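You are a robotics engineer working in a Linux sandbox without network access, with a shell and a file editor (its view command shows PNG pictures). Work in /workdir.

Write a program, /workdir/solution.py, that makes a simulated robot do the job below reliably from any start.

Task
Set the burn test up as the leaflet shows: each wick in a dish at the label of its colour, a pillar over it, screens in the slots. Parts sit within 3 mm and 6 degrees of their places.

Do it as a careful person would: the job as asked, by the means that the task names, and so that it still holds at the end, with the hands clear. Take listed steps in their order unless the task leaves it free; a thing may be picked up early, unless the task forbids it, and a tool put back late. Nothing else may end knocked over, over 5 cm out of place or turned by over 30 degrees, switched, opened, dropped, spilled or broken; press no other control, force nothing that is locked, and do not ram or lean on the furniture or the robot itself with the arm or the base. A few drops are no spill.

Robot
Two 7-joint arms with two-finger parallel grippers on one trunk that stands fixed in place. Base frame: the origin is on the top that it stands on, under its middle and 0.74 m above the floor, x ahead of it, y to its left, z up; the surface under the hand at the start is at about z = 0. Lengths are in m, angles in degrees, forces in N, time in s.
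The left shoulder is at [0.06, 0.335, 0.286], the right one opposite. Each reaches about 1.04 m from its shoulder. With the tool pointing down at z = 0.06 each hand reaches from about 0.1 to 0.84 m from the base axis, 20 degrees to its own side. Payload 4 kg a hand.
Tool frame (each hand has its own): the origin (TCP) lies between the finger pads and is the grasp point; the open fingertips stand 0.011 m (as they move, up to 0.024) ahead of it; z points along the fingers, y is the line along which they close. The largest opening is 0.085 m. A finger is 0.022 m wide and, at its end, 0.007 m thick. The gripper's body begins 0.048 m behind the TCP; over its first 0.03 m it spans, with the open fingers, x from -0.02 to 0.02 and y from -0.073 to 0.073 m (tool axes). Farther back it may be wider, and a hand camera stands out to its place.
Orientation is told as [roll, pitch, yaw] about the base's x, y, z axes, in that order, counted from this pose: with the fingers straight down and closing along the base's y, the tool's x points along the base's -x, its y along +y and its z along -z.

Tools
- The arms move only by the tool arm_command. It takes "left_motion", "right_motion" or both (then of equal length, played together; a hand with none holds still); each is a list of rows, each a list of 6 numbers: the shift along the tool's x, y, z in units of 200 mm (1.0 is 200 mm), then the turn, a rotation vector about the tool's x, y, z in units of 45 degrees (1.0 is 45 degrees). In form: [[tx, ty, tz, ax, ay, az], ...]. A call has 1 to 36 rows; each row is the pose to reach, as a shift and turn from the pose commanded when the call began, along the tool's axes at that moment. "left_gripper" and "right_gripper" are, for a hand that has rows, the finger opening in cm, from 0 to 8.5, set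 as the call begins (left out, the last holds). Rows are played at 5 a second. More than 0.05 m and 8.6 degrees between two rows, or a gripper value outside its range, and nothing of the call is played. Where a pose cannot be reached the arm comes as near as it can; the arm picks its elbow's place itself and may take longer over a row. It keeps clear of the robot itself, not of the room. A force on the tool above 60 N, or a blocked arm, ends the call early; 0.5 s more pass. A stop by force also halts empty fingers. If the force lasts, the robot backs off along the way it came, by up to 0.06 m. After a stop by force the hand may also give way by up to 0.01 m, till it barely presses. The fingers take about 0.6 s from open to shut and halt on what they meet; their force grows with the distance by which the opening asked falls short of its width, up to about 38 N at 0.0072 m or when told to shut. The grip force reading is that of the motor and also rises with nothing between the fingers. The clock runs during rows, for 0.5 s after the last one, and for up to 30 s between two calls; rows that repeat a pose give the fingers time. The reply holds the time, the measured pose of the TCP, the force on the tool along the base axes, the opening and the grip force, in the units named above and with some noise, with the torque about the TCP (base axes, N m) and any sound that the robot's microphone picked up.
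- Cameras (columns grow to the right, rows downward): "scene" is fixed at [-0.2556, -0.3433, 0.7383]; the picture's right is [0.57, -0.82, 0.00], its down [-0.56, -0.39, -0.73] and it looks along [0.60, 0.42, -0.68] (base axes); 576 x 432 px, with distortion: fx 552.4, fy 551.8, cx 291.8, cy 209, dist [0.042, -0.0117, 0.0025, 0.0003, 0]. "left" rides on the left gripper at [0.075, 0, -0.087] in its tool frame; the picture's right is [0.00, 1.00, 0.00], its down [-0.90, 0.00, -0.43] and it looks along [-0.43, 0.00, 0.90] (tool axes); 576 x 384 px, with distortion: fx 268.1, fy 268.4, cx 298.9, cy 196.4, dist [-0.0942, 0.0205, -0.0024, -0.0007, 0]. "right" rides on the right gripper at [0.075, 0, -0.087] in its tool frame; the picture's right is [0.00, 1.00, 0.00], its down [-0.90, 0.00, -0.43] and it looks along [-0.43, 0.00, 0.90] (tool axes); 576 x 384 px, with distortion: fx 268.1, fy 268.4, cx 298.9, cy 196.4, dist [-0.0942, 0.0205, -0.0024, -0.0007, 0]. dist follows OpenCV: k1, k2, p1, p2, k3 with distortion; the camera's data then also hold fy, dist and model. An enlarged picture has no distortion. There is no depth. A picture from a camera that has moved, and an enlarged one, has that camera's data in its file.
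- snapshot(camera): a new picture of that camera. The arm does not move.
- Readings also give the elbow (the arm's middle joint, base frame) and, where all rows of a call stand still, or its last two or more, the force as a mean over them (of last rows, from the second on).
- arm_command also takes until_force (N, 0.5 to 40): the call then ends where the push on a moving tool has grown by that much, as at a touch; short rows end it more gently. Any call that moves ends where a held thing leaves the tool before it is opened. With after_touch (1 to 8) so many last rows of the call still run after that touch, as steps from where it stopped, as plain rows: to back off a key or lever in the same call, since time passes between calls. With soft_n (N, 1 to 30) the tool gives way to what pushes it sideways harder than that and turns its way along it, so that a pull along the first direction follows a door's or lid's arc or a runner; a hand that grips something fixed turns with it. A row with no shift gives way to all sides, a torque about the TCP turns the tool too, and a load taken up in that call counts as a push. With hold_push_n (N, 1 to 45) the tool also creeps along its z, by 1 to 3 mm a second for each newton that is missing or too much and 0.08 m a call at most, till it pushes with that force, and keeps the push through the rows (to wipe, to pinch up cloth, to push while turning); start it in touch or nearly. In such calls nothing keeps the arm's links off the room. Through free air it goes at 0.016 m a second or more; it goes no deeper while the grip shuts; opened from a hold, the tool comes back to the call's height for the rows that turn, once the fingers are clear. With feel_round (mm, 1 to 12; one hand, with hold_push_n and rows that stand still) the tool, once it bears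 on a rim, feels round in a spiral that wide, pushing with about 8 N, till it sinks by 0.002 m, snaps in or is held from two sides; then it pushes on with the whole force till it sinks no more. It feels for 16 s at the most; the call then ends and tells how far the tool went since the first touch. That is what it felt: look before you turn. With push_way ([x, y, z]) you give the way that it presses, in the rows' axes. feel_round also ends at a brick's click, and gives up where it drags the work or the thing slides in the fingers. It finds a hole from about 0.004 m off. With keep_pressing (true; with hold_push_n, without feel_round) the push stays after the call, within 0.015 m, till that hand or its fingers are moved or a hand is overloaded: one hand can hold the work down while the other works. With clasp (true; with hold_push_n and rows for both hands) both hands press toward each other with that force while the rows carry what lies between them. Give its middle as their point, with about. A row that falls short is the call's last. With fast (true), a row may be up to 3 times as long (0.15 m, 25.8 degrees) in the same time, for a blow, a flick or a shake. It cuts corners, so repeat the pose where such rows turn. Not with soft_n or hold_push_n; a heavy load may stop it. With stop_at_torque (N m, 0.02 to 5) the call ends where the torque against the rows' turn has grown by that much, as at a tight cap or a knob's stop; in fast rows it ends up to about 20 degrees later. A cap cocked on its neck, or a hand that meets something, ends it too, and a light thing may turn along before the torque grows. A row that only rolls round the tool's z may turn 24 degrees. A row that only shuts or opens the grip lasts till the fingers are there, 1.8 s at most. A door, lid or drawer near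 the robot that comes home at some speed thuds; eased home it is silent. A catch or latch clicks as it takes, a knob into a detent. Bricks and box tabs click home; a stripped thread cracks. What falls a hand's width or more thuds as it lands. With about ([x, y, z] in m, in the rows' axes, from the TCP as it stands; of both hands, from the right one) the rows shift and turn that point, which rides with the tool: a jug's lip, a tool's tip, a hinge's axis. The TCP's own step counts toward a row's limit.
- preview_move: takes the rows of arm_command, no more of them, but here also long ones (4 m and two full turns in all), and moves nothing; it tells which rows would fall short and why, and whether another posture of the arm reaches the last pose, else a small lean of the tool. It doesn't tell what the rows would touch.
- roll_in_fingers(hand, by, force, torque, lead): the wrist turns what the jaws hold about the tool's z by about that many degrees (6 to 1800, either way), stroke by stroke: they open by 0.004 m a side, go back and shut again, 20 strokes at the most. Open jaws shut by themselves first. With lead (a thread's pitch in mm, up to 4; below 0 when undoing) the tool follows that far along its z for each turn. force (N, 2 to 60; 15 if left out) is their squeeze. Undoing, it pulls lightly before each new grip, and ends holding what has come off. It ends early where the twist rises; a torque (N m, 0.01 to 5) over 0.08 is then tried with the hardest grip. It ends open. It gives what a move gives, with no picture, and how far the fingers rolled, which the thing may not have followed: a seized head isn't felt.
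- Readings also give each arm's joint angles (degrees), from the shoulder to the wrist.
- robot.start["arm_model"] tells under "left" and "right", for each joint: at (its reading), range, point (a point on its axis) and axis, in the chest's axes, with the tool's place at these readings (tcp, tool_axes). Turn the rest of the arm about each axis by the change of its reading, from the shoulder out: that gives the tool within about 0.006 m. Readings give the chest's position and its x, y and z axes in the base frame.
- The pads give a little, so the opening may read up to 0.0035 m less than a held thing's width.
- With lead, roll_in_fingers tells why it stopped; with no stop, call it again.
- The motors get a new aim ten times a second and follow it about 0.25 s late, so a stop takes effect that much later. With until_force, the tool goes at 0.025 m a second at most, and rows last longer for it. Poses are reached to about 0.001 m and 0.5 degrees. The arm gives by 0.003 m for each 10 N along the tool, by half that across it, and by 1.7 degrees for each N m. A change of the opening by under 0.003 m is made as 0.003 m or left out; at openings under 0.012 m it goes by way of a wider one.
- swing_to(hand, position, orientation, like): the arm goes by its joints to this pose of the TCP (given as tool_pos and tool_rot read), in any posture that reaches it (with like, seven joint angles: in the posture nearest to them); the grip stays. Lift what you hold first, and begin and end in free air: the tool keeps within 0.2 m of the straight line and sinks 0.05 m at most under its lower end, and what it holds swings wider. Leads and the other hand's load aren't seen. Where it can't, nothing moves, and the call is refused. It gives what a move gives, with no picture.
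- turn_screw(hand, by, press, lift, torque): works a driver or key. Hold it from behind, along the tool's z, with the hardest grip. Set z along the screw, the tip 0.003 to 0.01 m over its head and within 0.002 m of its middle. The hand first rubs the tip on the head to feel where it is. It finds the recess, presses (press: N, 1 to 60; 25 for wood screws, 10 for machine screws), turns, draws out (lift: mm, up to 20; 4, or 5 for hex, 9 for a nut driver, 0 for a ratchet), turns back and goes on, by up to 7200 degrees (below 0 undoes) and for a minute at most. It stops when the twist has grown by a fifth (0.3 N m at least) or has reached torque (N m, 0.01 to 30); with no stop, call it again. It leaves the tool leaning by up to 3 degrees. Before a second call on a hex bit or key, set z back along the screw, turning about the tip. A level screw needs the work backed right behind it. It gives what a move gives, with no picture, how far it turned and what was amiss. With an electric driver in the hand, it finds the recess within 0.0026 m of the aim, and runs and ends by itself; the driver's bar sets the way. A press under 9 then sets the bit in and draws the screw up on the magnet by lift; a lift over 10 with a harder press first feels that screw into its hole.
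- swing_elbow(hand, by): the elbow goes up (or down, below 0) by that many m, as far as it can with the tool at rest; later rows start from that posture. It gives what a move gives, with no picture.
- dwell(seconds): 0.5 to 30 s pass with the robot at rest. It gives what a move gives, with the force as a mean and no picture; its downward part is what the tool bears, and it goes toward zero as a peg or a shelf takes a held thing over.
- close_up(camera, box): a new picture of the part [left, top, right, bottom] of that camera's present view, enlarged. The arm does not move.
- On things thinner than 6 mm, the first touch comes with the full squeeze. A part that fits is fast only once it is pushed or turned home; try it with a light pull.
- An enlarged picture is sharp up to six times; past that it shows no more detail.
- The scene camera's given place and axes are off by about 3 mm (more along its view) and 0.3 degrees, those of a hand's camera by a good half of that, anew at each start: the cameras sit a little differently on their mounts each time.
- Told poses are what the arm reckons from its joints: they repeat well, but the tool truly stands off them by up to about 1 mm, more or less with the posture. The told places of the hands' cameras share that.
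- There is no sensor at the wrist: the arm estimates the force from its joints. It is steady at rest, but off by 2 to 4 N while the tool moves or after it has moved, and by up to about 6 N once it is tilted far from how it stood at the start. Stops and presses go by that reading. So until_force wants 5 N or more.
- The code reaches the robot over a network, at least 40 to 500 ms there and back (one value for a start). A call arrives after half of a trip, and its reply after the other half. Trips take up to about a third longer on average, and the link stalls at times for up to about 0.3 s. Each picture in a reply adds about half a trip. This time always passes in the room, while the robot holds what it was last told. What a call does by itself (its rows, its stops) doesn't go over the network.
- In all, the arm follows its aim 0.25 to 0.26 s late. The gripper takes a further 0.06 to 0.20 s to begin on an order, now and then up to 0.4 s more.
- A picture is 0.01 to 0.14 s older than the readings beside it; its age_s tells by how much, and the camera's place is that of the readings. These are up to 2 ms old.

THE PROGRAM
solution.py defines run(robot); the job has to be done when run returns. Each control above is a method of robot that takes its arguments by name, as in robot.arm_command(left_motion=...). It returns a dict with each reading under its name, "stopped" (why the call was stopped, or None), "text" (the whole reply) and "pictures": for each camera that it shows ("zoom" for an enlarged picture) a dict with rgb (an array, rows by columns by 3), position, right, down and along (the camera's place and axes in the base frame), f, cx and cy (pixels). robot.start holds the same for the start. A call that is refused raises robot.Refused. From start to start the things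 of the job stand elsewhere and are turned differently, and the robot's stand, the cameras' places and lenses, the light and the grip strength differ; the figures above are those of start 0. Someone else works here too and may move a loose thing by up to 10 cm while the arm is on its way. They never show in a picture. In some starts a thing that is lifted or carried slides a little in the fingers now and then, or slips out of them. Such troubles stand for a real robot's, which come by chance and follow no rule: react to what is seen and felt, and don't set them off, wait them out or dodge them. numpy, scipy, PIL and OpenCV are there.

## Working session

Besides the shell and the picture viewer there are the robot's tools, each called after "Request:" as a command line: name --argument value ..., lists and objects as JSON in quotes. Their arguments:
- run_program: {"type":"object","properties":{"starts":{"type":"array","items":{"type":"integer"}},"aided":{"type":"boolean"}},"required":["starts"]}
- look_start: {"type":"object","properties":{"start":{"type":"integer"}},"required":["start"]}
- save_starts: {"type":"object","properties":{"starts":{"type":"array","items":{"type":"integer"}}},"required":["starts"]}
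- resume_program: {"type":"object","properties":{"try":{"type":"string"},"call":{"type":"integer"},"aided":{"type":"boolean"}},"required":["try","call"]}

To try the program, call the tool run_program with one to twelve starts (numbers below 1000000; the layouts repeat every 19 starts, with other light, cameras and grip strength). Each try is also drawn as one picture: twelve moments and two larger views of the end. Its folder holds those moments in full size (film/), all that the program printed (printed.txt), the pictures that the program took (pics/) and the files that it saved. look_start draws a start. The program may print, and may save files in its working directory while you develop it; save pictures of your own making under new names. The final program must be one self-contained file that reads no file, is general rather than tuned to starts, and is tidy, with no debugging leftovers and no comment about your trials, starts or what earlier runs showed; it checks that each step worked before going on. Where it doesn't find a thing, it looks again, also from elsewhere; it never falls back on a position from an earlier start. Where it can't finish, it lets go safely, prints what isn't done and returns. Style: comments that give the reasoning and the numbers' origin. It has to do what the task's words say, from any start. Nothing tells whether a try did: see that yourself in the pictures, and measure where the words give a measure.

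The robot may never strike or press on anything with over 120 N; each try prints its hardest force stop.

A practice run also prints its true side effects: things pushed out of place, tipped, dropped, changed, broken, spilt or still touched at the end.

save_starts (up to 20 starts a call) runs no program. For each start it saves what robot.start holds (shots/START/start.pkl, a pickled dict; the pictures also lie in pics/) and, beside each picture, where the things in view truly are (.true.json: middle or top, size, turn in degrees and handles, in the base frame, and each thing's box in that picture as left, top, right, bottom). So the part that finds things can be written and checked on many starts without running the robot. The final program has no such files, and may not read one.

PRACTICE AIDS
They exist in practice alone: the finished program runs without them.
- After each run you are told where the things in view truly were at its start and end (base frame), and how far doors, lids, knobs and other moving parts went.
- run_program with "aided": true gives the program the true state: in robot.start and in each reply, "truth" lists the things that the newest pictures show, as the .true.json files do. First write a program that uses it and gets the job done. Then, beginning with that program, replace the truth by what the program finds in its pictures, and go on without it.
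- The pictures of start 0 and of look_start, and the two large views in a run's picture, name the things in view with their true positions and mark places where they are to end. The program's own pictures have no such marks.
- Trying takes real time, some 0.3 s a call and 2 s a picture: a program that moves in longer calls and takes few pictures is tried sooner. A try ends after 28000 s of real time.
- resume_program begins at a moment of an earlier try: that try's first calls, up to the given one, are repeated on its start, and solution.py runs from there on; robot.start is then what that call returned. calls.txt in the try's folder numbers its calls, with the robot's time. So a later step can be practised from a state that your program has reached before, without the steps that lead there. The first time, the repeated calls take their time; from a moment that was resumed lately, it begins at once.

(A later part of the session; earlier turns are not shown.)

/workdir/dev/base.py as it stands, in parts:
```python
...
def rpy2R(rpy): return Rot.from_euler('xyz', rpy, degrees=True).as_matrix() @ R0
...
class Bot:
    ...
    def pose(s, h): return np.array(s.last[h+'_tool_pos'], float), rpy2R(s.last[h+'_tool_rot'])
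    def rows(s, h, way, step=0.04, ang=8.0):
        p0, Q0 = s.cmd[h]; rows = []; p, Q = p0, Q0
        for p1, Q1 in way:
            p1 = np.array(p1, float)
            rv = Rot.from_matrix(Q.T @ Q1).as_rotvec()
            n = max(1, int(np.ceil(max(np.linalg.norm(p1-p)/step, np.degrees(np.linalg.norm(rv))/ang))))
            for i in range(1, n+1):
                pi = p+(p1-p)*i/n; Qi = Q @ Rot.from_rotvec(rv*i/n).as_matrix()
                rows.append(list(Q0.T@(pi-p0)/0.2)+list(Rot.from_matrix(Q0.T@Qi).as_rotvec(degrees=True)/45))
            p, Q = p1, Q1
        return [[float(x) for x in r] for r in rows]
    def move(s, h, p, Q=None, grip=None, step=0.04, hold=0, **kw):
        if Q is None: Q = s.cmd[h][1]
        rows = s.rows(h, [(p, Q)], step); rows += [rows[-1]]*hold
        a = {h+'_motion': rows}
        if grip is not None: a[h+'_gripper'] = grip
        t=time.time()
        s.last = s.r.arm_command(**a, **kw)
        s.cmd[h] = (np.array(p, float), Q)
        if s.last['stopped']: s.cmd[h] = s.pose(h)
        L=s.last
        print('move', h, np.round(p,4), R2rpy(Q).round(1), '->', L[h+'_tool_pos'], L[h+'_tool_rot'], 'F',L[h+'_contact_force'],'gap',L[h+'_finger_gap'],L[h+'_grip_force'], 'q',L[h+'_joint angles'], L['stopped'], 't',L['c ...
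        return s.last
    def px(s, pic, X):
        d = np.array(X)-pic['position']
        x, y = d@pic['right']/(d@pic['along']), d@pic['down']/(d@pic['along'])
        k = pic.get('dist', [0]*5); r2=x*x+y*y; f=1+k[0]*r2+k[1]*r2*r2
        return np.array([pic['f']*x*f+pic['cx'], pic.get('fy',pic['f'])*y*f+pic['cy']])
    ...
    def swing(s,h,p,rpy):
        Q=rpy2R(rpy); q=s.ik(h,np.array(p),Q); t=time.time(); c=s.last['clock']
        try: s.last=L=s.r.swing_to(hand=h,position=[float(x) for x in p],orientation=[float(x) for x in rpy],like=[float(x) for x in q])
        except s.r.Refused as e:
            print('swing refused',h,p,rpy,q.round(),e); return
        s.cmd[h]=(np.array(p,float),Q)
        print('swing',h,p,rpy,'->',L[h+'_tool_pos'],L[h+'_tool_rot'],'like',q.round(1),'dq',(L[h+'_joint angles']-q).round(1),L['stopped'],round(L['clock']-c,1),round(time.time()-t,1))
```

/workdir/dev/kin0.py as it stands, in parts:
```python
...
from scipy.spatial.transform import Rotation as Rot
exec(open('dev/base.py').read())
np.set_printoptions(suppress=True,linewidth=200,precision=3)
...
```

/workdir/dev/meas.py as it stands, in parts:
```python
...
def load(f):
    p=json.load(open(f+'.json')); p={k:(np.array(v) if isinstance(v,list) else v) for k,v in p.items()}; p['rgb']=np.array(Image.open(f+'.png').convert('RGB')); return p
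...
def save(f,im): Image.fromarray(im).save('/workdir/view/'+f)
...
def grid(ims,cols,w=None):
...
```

View /workdir/runs/010_start5/film.png

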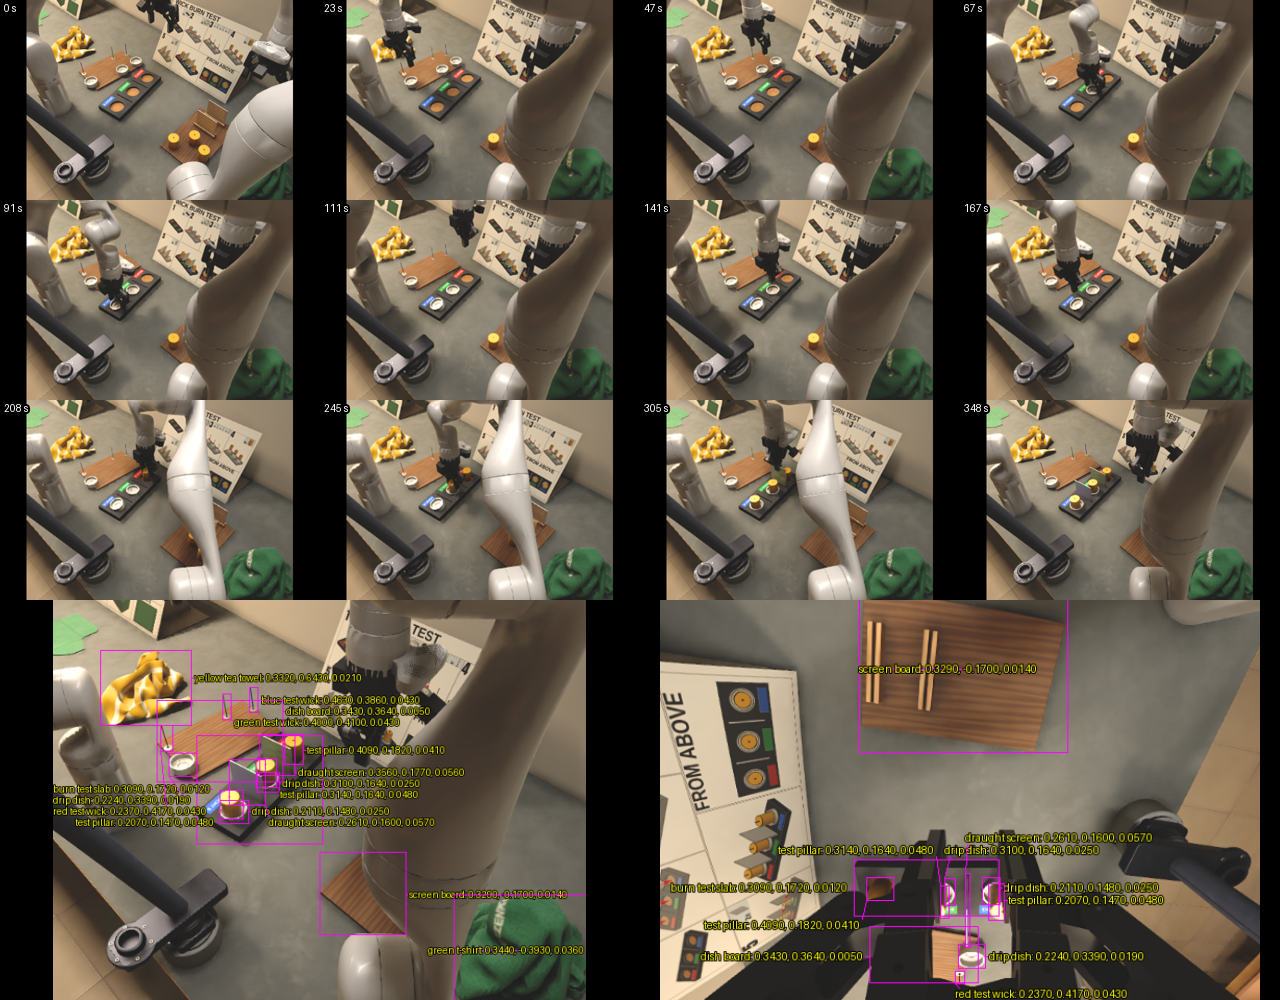

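```bash
cd /workdir && sed -n '1,20p;57,73p;88,92p' runs/010_start5/log.txt | cut -c1-300; sed -n '32,35p;128,131p;149,152p;189,193p' runs/010_start5/log.txt | cut -c1-600
```

```text
swing left [0.35, 0.35, 0.3] [0, 0, 180] -> [0.3496, 0.3499, 0.2998] [-0.1, -0.1, -180.0] like [ -4.1  -1.1   0.1 109.1   0.   72.    4.2] dq [-7.8  0.2 -7.8 -0.2 -0.   0.1 -0. ] None 7.6 4.6
swing right [0.35, -0.2, 0.3] [0, 0, 180] -> [0.3499, -0.1993, 0.3] [-0.2, -0.1, -179.9] like [ 24.    2.6   0.1 105.4   0.   72.1 -23.9] dq [-6.6  0.1 -6.8 -0.2  0.1 -0.1 -0.1] None 10.0 6.2
move left [0.224 0.339 0.15 ] [  0.   0. 180.] -> [0.2232, 0.3389, 0.1497] [-0.1, -0.1, -180.0] F [1.2, -1.1, -1.4] gap 0.0752 0.2 q [-33.0, -4.1, -27.2, 145.1, -2.8, 38.7, 8.0] None t 20.7 [] 1.9
move left [0.224 0.339 0.07 ] [  0.   0. 180.] -> [0.2241, 0.339, 0.1477] [-0.1, -0.1, -180.0] F [-1.9, 0.0, -0.2] gap 0.0752 0.1 q [-44.1, -3.7, -37.6, 145.1, -3.4, 37.9, 9.3] None t 22.6 [] 1.1
  shot dish hover []
move left [0.224  0.339  0.0402] [  0.   0. 180.] -> [0.2243, 0.3391, 0.1458] [-0.1, -0.1, -180.0] F [-1.4, -0.6, -1.2] gap 0.0752 0.1 q [-63.0, -3.9, -54.6, 145.0, -5.0, 37.5, 12.4] None t 24.9 [] 1.1
  shot dish pre []
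move left [0.224  0.339  0.0402] [  0.   0. 180.] -> [0.2243, 0.3391, 0.1457] [-0.1, -0.1, -180.0] F [-1.5, -0.6, -1.2] gap 0.0504 0.1 q [-63.0, -3.9, -54.6, 145.0, -5.0, 37.5, 12.4] None t 27.8 [] 1.6
  shot dish grip []
move left [0.224 0.339 0.13 ] [  0.   0. 180.] -> [0.2239, 0.3383, 0.2356] [-0.1, 0.0, 179.9] F [1.0, 0.9, -1.5] gap 0.0504 0.2 q [-57.6, -20.9, -35.8, 132.5, -13.2, 65.3, 29.3] None t 30.0 [] 1.2
move left [0.4089 0.1815 0.13  ] [  0.   0. 180.] -> [0.4098, 0.181, 0.2337] [-0.1, -0.2, -180.0] F [-0.2, 1.1, -1.3] gap 0.0504 0.1 q [-19.7, 25.1, -59.6, 102.6, 23.5, 66.2, -47.4] None t 33.2 [] 2.1
move left [0.4089 0.1815 0.062 ] [  0.   0. 180.] -> [0.4085, 0.1816, 0.1665] [-0.1, -0.2, -180.0] F [-1.2, -0.1, -0.5] gap 0.0504 0.0 q [-15.0, 29.9, -53.7, 109.8, 29.2, 55.3, -52.5] None t 34.7 [] 1.1
move left [ 0.4092  0.1814 -0.0425] [  0.   0. 180.] -> [0.4093, 0.1811, 0.0619] [-0.1, -0.2, 180.0] F [-1.2, 2.1, 0.0] gap 0.0504 0.0 q [-6.0, 39.9, -41.9, 116.8, 42.2, 39.7, -63.5] None t 36.6 [] 1.2
  shot dish above []
move left [ 0.4092  0.1814 -0.0645] [  0.   0. 180.] -> [0.4096, 0.1814, 0.0451] [-0.1, -0.1, 180.0] F [0.2, 1.1, 0.9] gap 0.0504 0.1 q [-4.3, 41.5, -39.3, 117.5, 44.3, 36.9, -65.2] stopped in row 11 (left hand): the force on the tool changed by as much as was asked; the commanded pose now lies on t
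  shot dish down []
move left [0.4096 0.1814 0.0451] [  0.   0. 180.] -> [0.4096, 0.1814, 0.0451] [-0.1, -0.1, -180.0] F [0.7, 0.7, -0.1] gap 0.0652 0.0 q [-4.3, 41.5, -39.3, 117.5, 44.3, 36.9, -65.2] None t 42.9 [] 1.4
  shot dish open []
move left [0.4089 0.1815 0.13  ] [  0.   0. 180.] -> [0.4084, 0.1817, 0.1305] [-0.1, 0.0, 180.0] F [1.1, 0.6, -1.6] gap 0.0652 0.1 q [-12.0, 32.9, -49.8, 113.0, 33.2, 49.5, -55.8] None t 45.2 [] 1.0
  shot dish left []
move left [0.2149 0.1468 0.2   ] [  0.   0. 180.] -> [0.2152, 0.1466, 0.2008] [0.1, 0.2, -180.0] F [-1.2, 1.8, -1.0] gap 0.0301 0.0 q [-20.5, 1.8, -69.8, 128.1, 2.3, 51.1, -50.8] None t 94.8 [] 1.0
move left [0.237 0.417 0.2  ] [  0.   0. 180.] -> [0.2364, 0.4174, 0.201] [0.2, 0.1, -179.9] F [-1.9, -0.5, -1.3] gap 0.0301 0.0 q [-32.8, -6.8, -5.1, 134.7, -1.1, 52.2, 28.4] None t 97.7 [] 1.7
move left [0.237 0.417 0.12 ] [  0.   0. 180.] -> [0.2366, 0.4175, 0.1206] [0.1, 0.0, 180.0] F [-1.3, 1.0, 0.5] gap 0.0301 0.1 q [-31.7, 6.1, -5.3, 144.6, 0.9, 29.4, 25.7] None t 99.5 [] 1.2
  shot wick hover []
move left [0.237 0.417 0.081] [  0.   0. 180.] -> [0.2369, 0.4175, 0.1077] [-0.1, -0.2, -180.0] F [1.0, 1.4, -1.0] gap 0.0301 0.1 q [-66.5, 13.9, -46.6, 144.9, 22.6, 27.4, 0.5] None t 102.5 [] 1.6
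  shot wick pre [('t wick', [0.237, 0.417, 0.043], 0, -118.0)]
move left [0.237 0.417 0.081] [  0.   0. 180.] -> [0.2369, 0.4175, 0.1077] [-0.1, -0.2, -180.0] F [0.9, 1.3, -1.2] gap 0.0 17.3 q [-66.5, 13.9, -46.6, 144.9, 22.6, 27.4, 0.5] None t 105.5 [] 1.8
  shot wick grip [('t wick', [0.237, 0.417, 0.043], 0, -118.0)]
move left [0.237 0.417 0.19 ] [  0.   0. 180.] -> [0.2376, 0.4167, 0.2165] [-0.2, 0.0, 180.0] F [-0.4, 1.2, -1.4] gap 0.0 18.1 q [-83.7, -12.3, -46.2, 131.5, -10.3, 57.4, 43.8] None t 107.9 [] 1.7
move left [0.4089 0.1815 0.19  ] [  0.   0. 180.] -> [0.4096, 0.1814, 0.2155] [-0.1, 0.0, -180.0] F [-1.4, 0.5, -1.2] gap 0.0 18.2 q [-112.0, -29.2, -110.4, 104.9, -29.6, 67.1, 11.4] None t 111.0 [] 2.5
move left [0.4089 0.1815 0.105 ] [  0.   0. 180.] -> [0.409, 0.1826, 0.1308] [0.0, 0.0, -179.9] F [-0.3, -0.7, -3.1] gap 0.0 18.0 q [-117.7, -36.6, -117.0, 112.9, -39.8, 55.8, 20.3] None t 112.7 [] 1.6
move left [0.4087 0.1804 0.0792] [  0.   0. 180.] -> [0.4089, 0.1806, 0.1053] [0.0, 0.0, -179.9] F [-1.6, 1.1, -0.3] gap 0.0 17.6 q [-119.9, -38.6, -120.5, 114.6, -42.8, 52.1, 22.4] None t 114.1 [] 1.0
  shot wick above []
move left [0.4087 0.1804 0.0592] [  0.   0. 180.] -> [0.4091, 0.1809, 0.0852] [0.0, 0.0, -179.9] F [-1.1, 0.3, -3.2] gap 0.0 17.9 q [-121.5, -40.7, -122.6, 115.7, -45.9, 49.7, 24.9] None t 117.7 [] 2.3
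  shot wick down []
move left [0.4087 0.1804 0.0592] [  0.   0. 180.] -> [0.4093, 0.1808, 0.0855] [0.0, 0.0, -179.9] F [-1.0, 0.2, -3.0] gap 0.0248 0.0 q [-121.4, -40.6, -122.6, 115.7, -45.9, 49.7, 24.9] None t 120.5 [] 1.4
  shot wick open []
  shot wick above []
move left [0.3122 0.1632 0.0584] [  0.   0. 180.] -> [0.3123, 0.1638, 0.0849] [0.0, 0.0, -179.9] F [0.4, 1.1, 0.2] gap 0.0 17.6 q [-107.4, -33.8, -120.5, 129.6, -46.2, 41.6, 20.0] None t 145.0 [] 2.1
  shot wick down [('t slab', [0.309, 0.172, 0.012], 0, -170.0), ('p dish', [0.31, 0.164, 0.025], 0, 72.0)]
move left [0.3122 0.1632 0.0584] [  0.   0. 180.] -> [0.3122, 0.1638, 0.0849] [0.0, 0.0, -179.9] F [0.2, 1.3, 0.2] gap 0.0248 0.0 q [-107.4, -33.8, -120.4, 129.6, -46.2, 41.6, 20.0] None t 147.7 [] 1.3
  shot wick open [('t slab', [0.309, 0.172, 0.012], 0, -170.0), ('p dish', [0.31, 0.164, 0.025], 0, 72.0)]
  shot dish above [('t slab', [0.309, 0.172, 0.012], 0, -170.0), ('p dish', [0.312, 0.164, 0.041], 0, 74.0)]
move left [0.3121 0.164  0.0406] [  0.   0. 180.] -> [0.3116, 0.1641, 0.0523] [0.1, -0.1, 180.0] F [-1.3, 0.0, -2.1] gap 0.054 20.9 q [6.2, 33.6, -36.2, 131.6, 44.7, 27.4, -78.9] stopped in row 8 (left hand): the force on the tool changed by as much as was asked; the commanded pose now lies on the row's line, as far along as the tool got t 64.6 [] 3.2
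  shot dish down [('t slab', [0.309, 0.172, 0.012], 0, -170.0), ('p dish', [0.312, 0.164, 0.032], 6, 73.0)]
move left [0.3116 0.1641 0.0523] [  0.   0. 180.] -> [0.3116, 0.164, 0.0526] [0.1, -0.1, -180.0] F [-1.5, 0.1, -1.5] gap 0.0648 0.1 q [6.2, 33.5, -36.2, 131.6, 44.7, 27.4, -78.9] None t 67.0 [] 1.8
move right [0.4095 0.1804 0.1191] [  0.   0. 180.] -> [0.409, 0.181, 0.1201] [-0.2, -0.1, -179.9] F [-0.7, -0.9, 0.2] gap 0.038 20.7 q [49.5, 52.1, -13.6, 61.0, 11.4, 67.9, -62.2] None t 203.1 [] 2.5
  shot pil half [('pillar', [0.409, 0.181, 0.094], 0, -89.0)]
move right [0.4095 0.1804 0.0641] [  0.   0. 180.] -> [0.4082, 0.1822, 0.0674] [-0.2, -0.1, -179.9] F [0.9, -0.1, 4.4] gap 0.038 21.0 q [49.2, 55.8, -14.1, 63.7, 13.0, 61.8, -63.4] None t 207.5 [] 4.0
  shot pil down [('pillar', [0.409, 0.182, 0.041], 0, -89.0)]
move right [0.3135 0.1634 0.119 ] [  0.   0. 180.] -> [0.313, 0.1641, 0.1197] [-0.2, -0.1, -179.9] F [-0.1, -0.3, -0.8] gap 0.0373 6.0 q [52.6, 44.6, -18.4, 78.1, 14.7, 59.5, -73.4] None t 240.6 [] 2.4
  shot pil half [('pillar', [0.314, 0.164, 0.094], 0, -56.0)]
move right [0.3135 0.1634 0.064 ] [  0.   0. 180.] -> [0.3129, 0.1645, 0.0734] [-0.2, 0.0, -179.9] F [0.1, -0.6, 1.7] gap 0.0373 20.7 q [53.3, 48.1, -17.0, 80.7, 15.6, 53.3, -74.2] stopped in row 14 (right hand): the force on the tool changed by as much as was asked; the commanded pose now lies on the row's line, as far along as the tool got t 245.0 [] 4.6
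  shot pil down [('t slab', [0.309, 0.172, 0.012], 0, -170.0), ('p dish', [0.31, 0.164, 0.025], 0, 72.0), ('pillar', [0.314, 0.164, 0.048], 0, -57.0)]
move right [0.3585 0.1769 0.129 ] [  0.   0. 100.] -> [0.3585, 0.1776, 0.128] [-0.1, 0.2, 99.7] F [1.3, 1.2, -1.4] gap 0.0029 17.1 q [57.6, 46.9, -3.9, 69.0, 3.3, 64.3, -141.9] None t 304.5 [] 1.6
  shot scr above [('screen', [0.359, 0.178, 0.076], 0, -80.0)]
move right [0.3585 0.1769 0.096 ] [  0.   0. 100.] -> [0.3583, 0.1768, 0.1086] [0.0, 0.2, 99.8] F [1.0, -0.2, 0.6] gap 0.0029 17.4 q [57.6, 48.1, -3.6, 70.4, 3.2, 61.7, -141.8] stopped in row 14 (right hand): the force on the tool changed by as much as was asked; the commanded pose now lies on the row's line, as far along as the tool got t 308.9 [] 6.7
  shot scr down [('screen', [0.359, 0.177, 0.057], 0, -80.0)]
move right [0.3583 0.1768 0.1086] [  0.   0. 100.] -> [0.3585, 0.1768, 0.1085] [0.0, 0.1, 100.3] F [1.1, -0.2, 0.2] gap 0.0248 0.1 q [57.5, 48.1, -3.7, 70.4, 3.3, 61.7, -141.3] None t 311.3 [] 3.5
```

```bash
cd /workdir && cat >> dev/meas.py <<'E'
def shots(run):
    d=pickle.load(open(f'/workdir/runs/{run}/shots.pkl','rb'))
    for v in d['views']:
        v['pic']['rgb']=cv2.imdecode(v['pic'].pop('png'),1)
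    return d
def lab(im,t):
    im=im.copy(); cv2.putText(im,t,(4,22),0,0.7,(255,0,255),2); return im
E
cat > /tmp/a.py <<'E'
exec(open('dev/meas.py').read())
d=shots('010_start5'); V=d['views']
sel=[1,2,3,7,8,10,11,12,13,21,22,23,29,30,31]
save('a.png',grid([lab(V[i]['pic']['rgb'],f"{i} {V[i]['tag']}") for i in sel],4,432))
E
python3 /tmp/a.py
```

```text
(no output)
```

View /workdir/view/a.png

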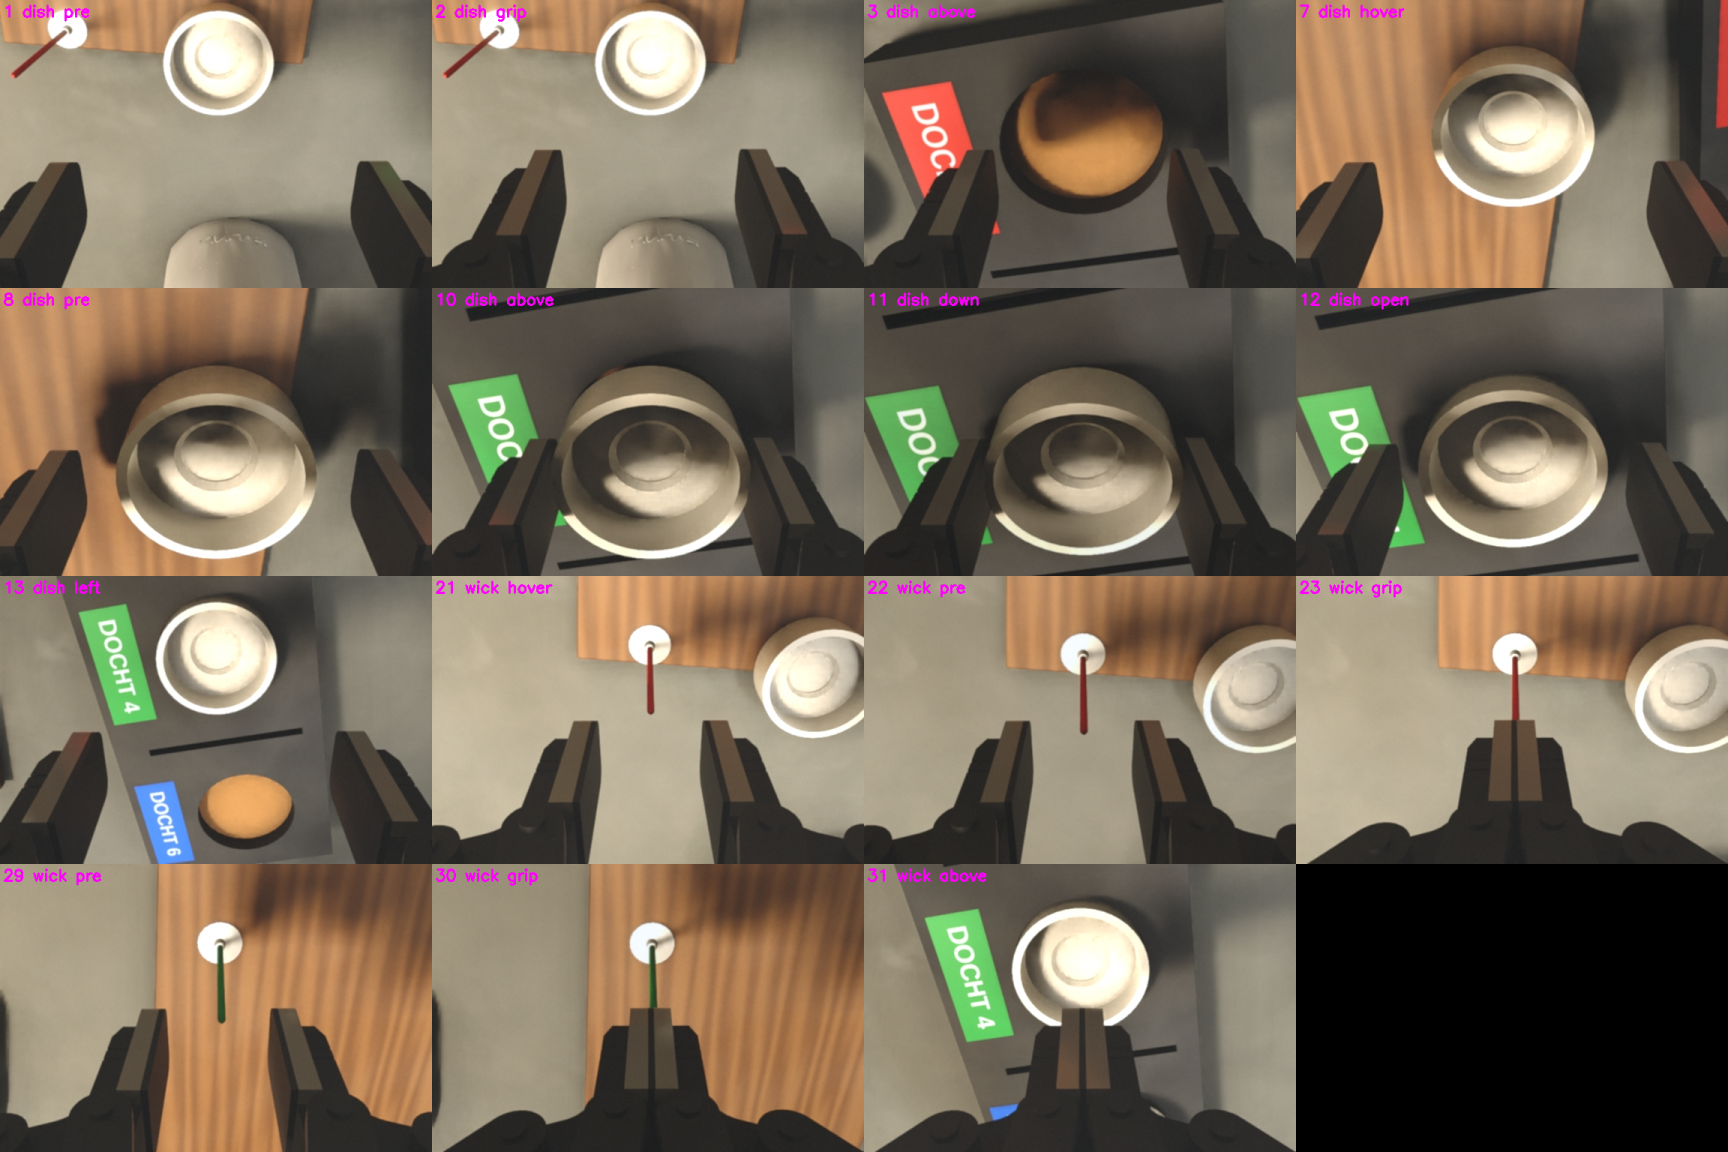

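```bash
cd /workdir && cat > /tmp/a.py <<'E'
exec(open('dev/meas.py').read())
d=shots('010_start5'); V=d['views']
print([(i,v['tag']) for i,v in enumerate(V)][42:])
sel=[42,43,44,53,55,57,66,67,68,69,70,71,72,76,78,79]
save('a.png',grid([lab(V[i]['pic']['rgb'],f"{i} {V[i]['tag']}") for i in sel],4,432))
E
python3 /tmp/a.py
```

```text
[(42, 'pil hover'), (43, 'pil pre'), (44, 'pil grip'), (45, 'pil above'), (46, 'pil half'), (47, 'pil down'), (48, 'pil open'), (49, 'pil left'), (50, 'pil hover'), (51, 'pil pre'), (52, 'pil grip'), (53, 'pil above'), (54, 'pil half'), (55, 'pil down'), (56, 'pil open'), (57, 'pil left'), (58, 'pil hover'), (59, 'pil pre'), (60, 'pil grip'), (61, 'pil above'), (62, 'pil half'), (63, 'pil down'), (64, 'pil open'), (65, 'pil left'), (66, 'scr hover'), (67, 'scr pre'), (68, 'scr grip'), (69, 'scr above'), (70, 'scr down'), (71, 'scr open'), (72, 'scr left'), (73, 'scr hover'), (74, 'scr pre'), (75, 'scr grip'), (76, 'scr above'), (77, 'scr down'), (78, 'scr open'), (79, 'scr left')]
```

View /workdir/view/a.png

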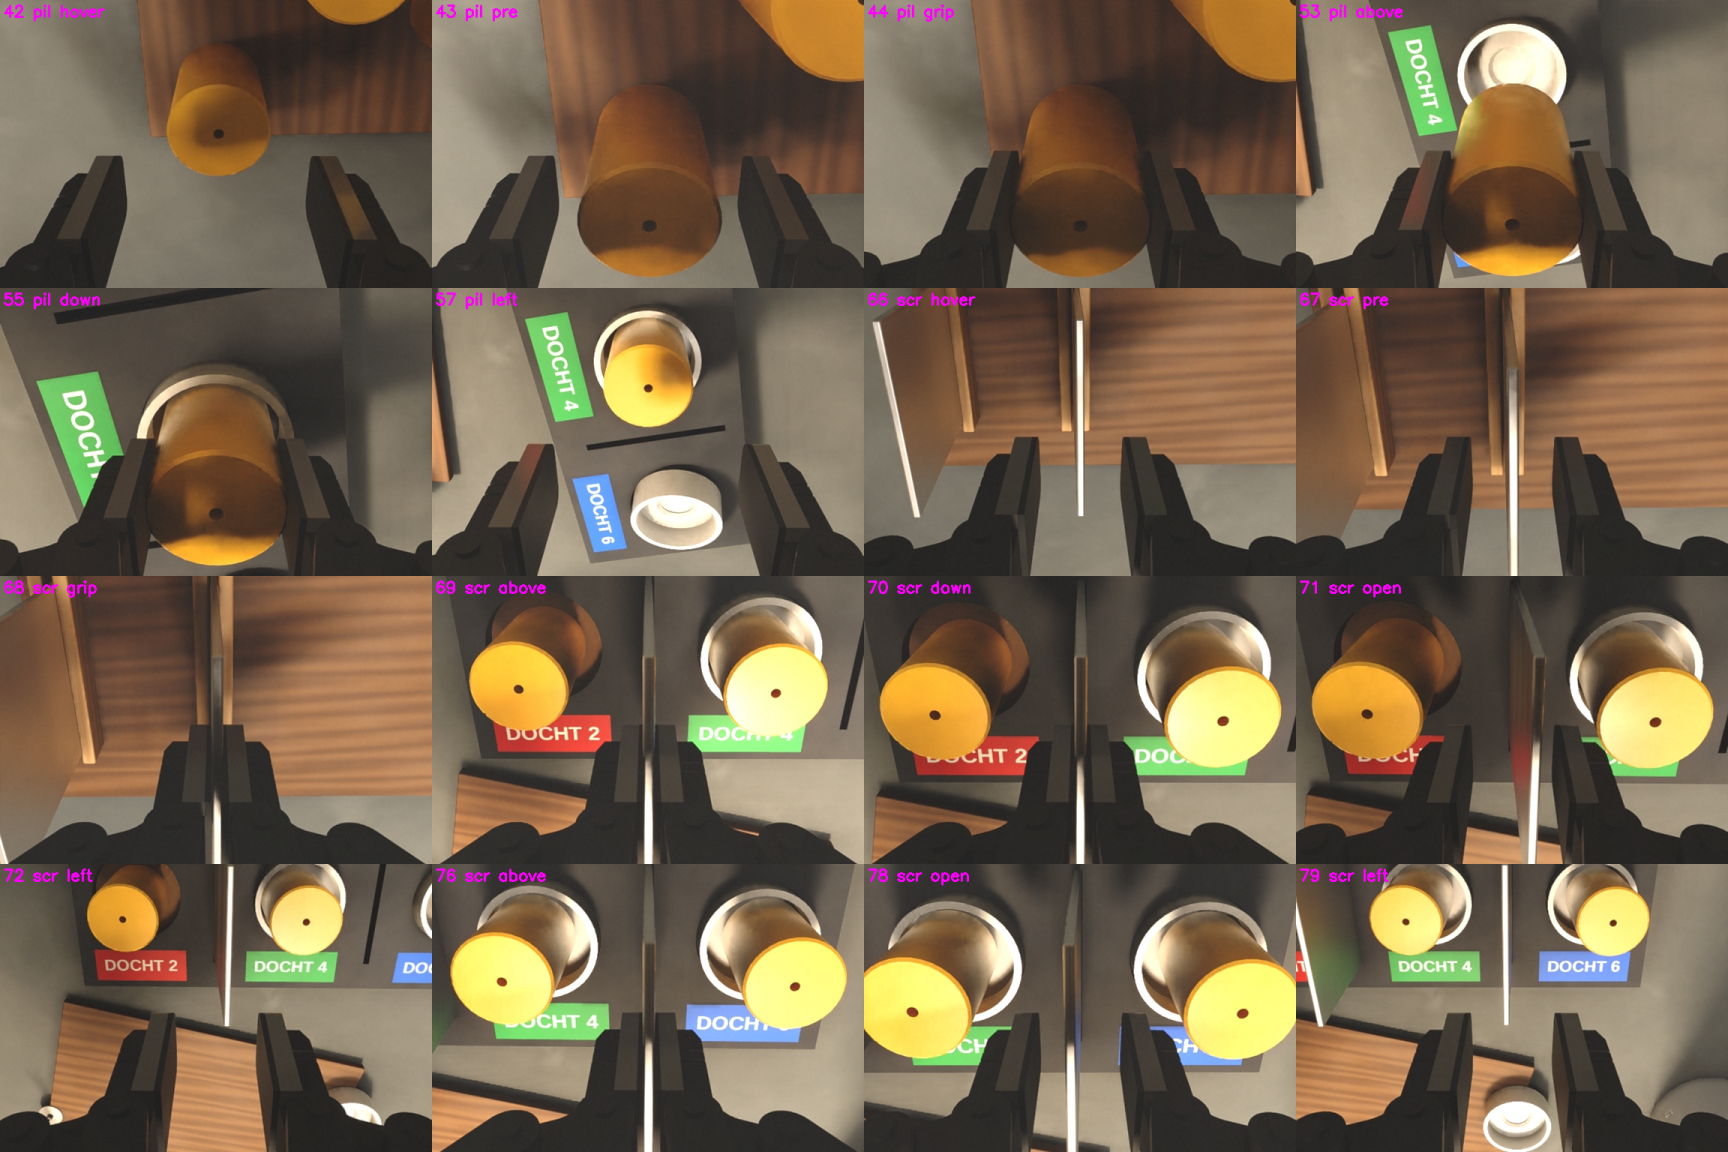

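```bash
cd /workdir
python3 - <<'E'
s=open('dev/base.py').read()
s=s.replace("p0, Q0 = s.cmd[h]; rows = []","p0, Q0 = s.pose(h); rows = []")
s=s.replace("'q',L[h+'_joint angles'], L['stopped'], 't',L['clock'], list(L.get('pictures',{})), round(time.time()-t,1))","'T',L[h+'_torque'], (L['stopped'] or '')[:60], 't',L['clock'])")
open('dev/base.py','w').write(s)
E
cat > dev/hd.py <<'E'
import io, contextlib
def run(robot):
    with contextlib.redirect_stdout(io.StringIO()) as f:
        try: go(robot)
        finally: open('log.txt','w').write(f.getvalue())
Z=np.array([0,0,1.]); xy=lambda p,z:np.array([p[0],p[1],z]); D=rpy2R([0,0,180])
def setup(robot):
    global b,T,get,shot,near
    b = Bot(robot); T=list(robot.start['truth']); out=[]
    def get(k): return [t for t in T if k in t['name']]
    def shot(h,tag,box=(170,130,428,302),at=None,cam=None):
        r=robot.close_up(camera=cam or h,box=list(box)); p=dict(r['pictures']['zoom']); p['png']=cv2.imencode('.png',p.pop('rgb'))[1]
        out.append(dict(pic=p,hand=h,tag=tag,pos=b.last[h+'_tool_pos'],rot=b.last[h+'_tool_rot'],gap=b.last[h+'_finger_gap'],truth=r.get('truth')))
        pickle.dump(dict(views=out,truth=T),open('shots.pkl','wb'))
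        print('  shot',len(out)-1,tag,[(t['name'][-6:],t['centre'],t['tilt'],t['yaw']) for t in r['truth'] if 'tilt' in t and 'board' not in t['name'] and 'slab' not in t['name'] and np.linalg.norm((np.array(t['centre'])-b.last[h+'_tool_pos'])[:2])<0.04])
        return r['truth']
    def near(tr,k,p):
        c=[t for t in tr if k in t['name'] and np.linalg.norm(np.array(t['centre'])[:2]-p[:2])<0.12]
        return np.array(min(c,key=lambda t:np.linalg.norm(np.array(t['centre'])[:2]-p[:2]))['centre']) if c else p
E
cat > dev/ex3.py <<'E'
def go(robot):
    setup(robot)
    S=get('slab')[0]; c=np.array(S['centre']); a=np.radians(S['yaw']); ex=np.array([np.cos(a),np.sin(a),0]); ey=np.array([-np.sin(a),np.cos(a),0])
    rec=[c+ex*x+ey*0.008 for x in (-0.1,0,0.1)]
    b.swing('left',[0.35,0.4,0.3],[0,0,180]); b.swing('right',[0.35,-0.2,0.3],[0,0,180])
    h='left'
    for t,r in zip(get('drip dish')[1:],rec):
        p=np.array(t['centre'])
        b.move(h,xy(p,0.15),D,grip=7.5); b.move(h,xy(p,0.07),D,hold=1)
        p=near(shot(h,'dish hover'),'drip dish',p)
        b.move(h,p+Z*0.0212,D,hold=1)
        b.move(h,p+Z*0.0212,D,grip=5.0,hold=4)
        b.move(h,xy(p,0.13),D); b.move(h,xy(r,0.13),D); b.move(h,xy(r,0.066),D);b.move(h,xy(r,0.060),D); shot(h,'dish above')
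        b.move(h,xy(r,0.040),D,step=0.002,until_force=7); shot(h,'dish down')
        b.move(h,b.pose(h)[0],D,grip=6.5,hold=3); shot(h,'dish open')
        b.move(h,xy(r,0.15),D); shot(h,'dish left')
    for k,r,off in zip(('green test','blue test'),rec,(0,0.002)):
        p=np.array(get(k)[0]['centre'])
        b.move(h,xy(b.cmd[h][0],0.2),D,grip=2);b.move(h,xy(p,0.2),D); b.move(h,xy(p,0.12),D,hold=1)
        p=near(shot(h,'wick hover'),k,p)
        b.move(h,p+Z*0.038,D,hold=1); shot(h,'wick pre')
        b.move(h,p+Z*0.038,D,grip=0,hold=4); shot(h,'wick grip')
        b.move(h,xy(p,0.19),D); r=r+[off,0,0]; b.move(h,xy(r,0.19),D); shot(h,'wick high'); b.move(h,xy(r,0.112),D); b.move(h,xy(r,0.102),D); shot(h,'wick above'); shot(h,'wick above z',(239,180,359,260))
        b.move(h,xy(r,0.088),D,step=0.001,until_force=5); shot(h,'wick down',(239,180,359,260))
        b.move(h,b.pose(h)[0],D,grip=2,hold=3); shot(h,'wick open',(239,180,359,260))
        b.move(h,xy(r,0.15),D); shot(h,'wick left')
    b.move(h,[0.35,0.45,0.3],D)
    h='right'
    for t,r,off in zip(get('pillar'),rec,(0,0.002)):
        p=np.array(t['centre'])
        b.move(h,xy(b.cmd[h][0],0.22),D,grip=5.5);b.move(h,xy(p,0.22),D); b.move(h,xy(p,0.11),D,hold=1)
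        p=near(shot(h,'pil hover'),'pillar',p)
        b.move(h,p+Z*0.026,D,hold=1)
        b.move(h,p+Z*0.026,D,grip=3.4,hold=4)
        b.move(h,xy(p,0.2),D); r=r+[0,off,0]; b.move(h,xy(r,0.2),D); shot(h,'pil high'); b.move(h,xy(r,0.155),D);b.move(h,xy(r,0.148),D); shot(h,'pil above')
        b.move(h,xy(r,0.12),D,step=0.004,until_force=6); shot(h,'pil half')
        b.move(h,xy(r,0.068),D,step=0.004,until_force=6); shot(h,'pil down')
        b.move(h,b.pose(h)[0],D,grip=5.5,hold=3); shot(h,'pil open')
        b.move(h,xy(r,0.15),D); shot(h,'pil left')
    t=get('draught')[0]
    p=np.array(t['centre']); G=rpy2R([0,0,t['yaw']+180]); r=c+ex*(0.05)+ey*0.004
    yw=(S['yaw']+90)%180; G2=rpy2R([0,0,yw])
    b.move(h,xy(b.cmd[h][0],0.25),grip=2.0);b.move(h,xy(p,0.25),G); b.move(h,xy(p,0.15),G,hold=1)
    p=near(shot(h,'scr hover'),'draught',p)
    b.move(h,xy(p,0.108),G,hold=1)
    b.move(h,xy(p,0.108),G,grip=0,hold=4)
    b.move(h,xy(p,0.22),G); b.move(h,xy(r,0.22),G2); shot(h,'scr high',(239,100,359,180)); b.move(h,xy(r,0.135),G2); b.move(h,xy(r,0.130),G2)
    sp=robot.start['pictures']['scene']; u,v=b.px(sp,xy(r,0.03)); shot(h,'scene',(int(u-48),int(v-36),int(u+48),int(v+36)),cam='scene')
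    for dx,dy,dw in ((0,0,0),(0,1,0),(0,2,0),(0,3,0),(0,-1,0),(0,-2,0),(0,-3,0),(1,0,0),(2,0,0),(3,0,0),(-1,0,0),(-2,0,0),(-3,0,0),(0,0,2),(0,0,-2)):
        q=r+ex*dx/1000+ey*dy/1000; G3=rpy2R([0,0,yw+dw]); print('TRY',dx,dy,dw)
        b.move(h,xy(q,0.134),G3); b.move(h,xy(q,0.127),G3); shot(h,'scr above %d %d %d'%(dx,dy,dw),(239,110,359,190))
        b.move(h,xy(q,0.112),G3,step=0.002,until_force=6); e=b.pose(h)[0]-r; print('   RES',dx,dy,dw,round(e@ex*1000,1),round(e@ey*1000,1),b.pose(h)[0][2],b.last[h+'_contact_force'])
        b.move(h,xy(q,0.134),G3)
    b.move(h,xy(r,0.127),G2); b.move(h,xy(r,0.10),G2,step=0.002,until_force=6)
    b.move(h,b.pose(h)[0],G2,grip=2,hold=3); shot(h,'scr open')
    b.move(h,xy(r,0.2),G2); shot(h,'scr left')
E
cat dev/base.py dev/hd.py dev/ex3.py > solution.py
```

```text
(no output)
```

Request:
run_program --starts '[5]' --aided true

```text
start 5: the program ran to its end; ended at 316 s after 210 calls; force stops 0; side effects: none; picture: runs/011_start5/film.png
truly, at the start (base frame, m): burn test slab middle [0.309, 0.172, 0.012], turned -170.0 degrees; drip dish middle [0.224, 0.339, 0.019], turned 157.0 degrees; red test wick middle [0.237, 0.417, 0.043], turned -118.0 degrees; test pillar middle [0.24, -0.127, 0.035], turned -89.0 degrees; drip dish middle [0.367, 0.302, 0.019], turned 74.0 degrees; green test wick middle [0.4, 0.41, 0.043], turned -35.0 degrees; test pillar middle [0.275, -0.229, 0.035], turned -56.0 degrees; drip dish middle [0.449, 0.301, 0.019], turned -177.0 degrees; blue test wick middle [0.463, 0.386, 0.043], turned 16.0 degrees; test pillar middle [0.299, -0.17, 0.035], turned -89.0 degrees; draught screen middle [0.364, -0.169, 0.057], turned -89.0 degrees; draught screen middle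 [0.429, -0.167, 0.057], turned -89.0 degrees; green t-shirt middle [0.344, -0.393, 0.036], its own corners (two of the hem, then the upper outer ends) [[0.264, -0.39, 0.003], [0.339, -0.371, 0.002], [0.362, -0.493, 0.001], [0.284, -0.322, 0.003]], the middle of its top edge [0.437, -0.447, 0.002], 18% lying open; burn test leaflet middle [0.631, 0.065, 0.133], turned -90.0 degrees; screen board middle [0.331, -0.17, 0.014], turned -89.0 degrees; dish board middle [0.343, 0.364, 0.005], turned -95.0 degrees
truly, at the end (base frame, m): burn test slab middle [0.309, 0.172, 0.012], turned -170.0 degrees; drip dish middle [0.224, 0.339, 0.019], turned 157.0 degrees; red test wick middle [0.237, 0.417, 0.043], turned -118.0 degrees; test pillar middle [0.409, 0.181, 0.048], turned -88.0 degrees; drip dish middle [0.409, 0.181, 0.025], turned 74.0 degrees; green test wick middle [0.409, 0.182, 0.053], turned -33.0 degrees; test pillar middle [0.311, 0.165, 0.048], turned -57.0 degrees; drip dish middle [0.31, 0.164, 0.025], turned -179.0 degrees; blue test wick middle [0.31, 0.165, 0.053], turned 20.0 degrees; test pillar middle [0.298, -0.17, 0.035], turned -89.0 degrees; draught screen middle [0.263, 0.16, 0.056], turned -80.0 degrees; draught screen middle [0.429, -0.167, 0.057], turned -89.0 degrees; dish board middle [0.343, 0.364, 0.005], turned -95.0 degrees; yellow tea towel middle [0.332, 0.643, 0.021], its own corners [[0.427, 0.724, 0.001], [0.379, 0.636, 0.001], [0.384, 0.552, 0.001], [0.159, 0.699, 0.001]], 24% lying open; screen board middle [0.33, -0.17, 0.014], turned -89.0 degrees; burn test leaflet middle [0.631, 0.065, 0.133], turned -90.0 degrees
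```

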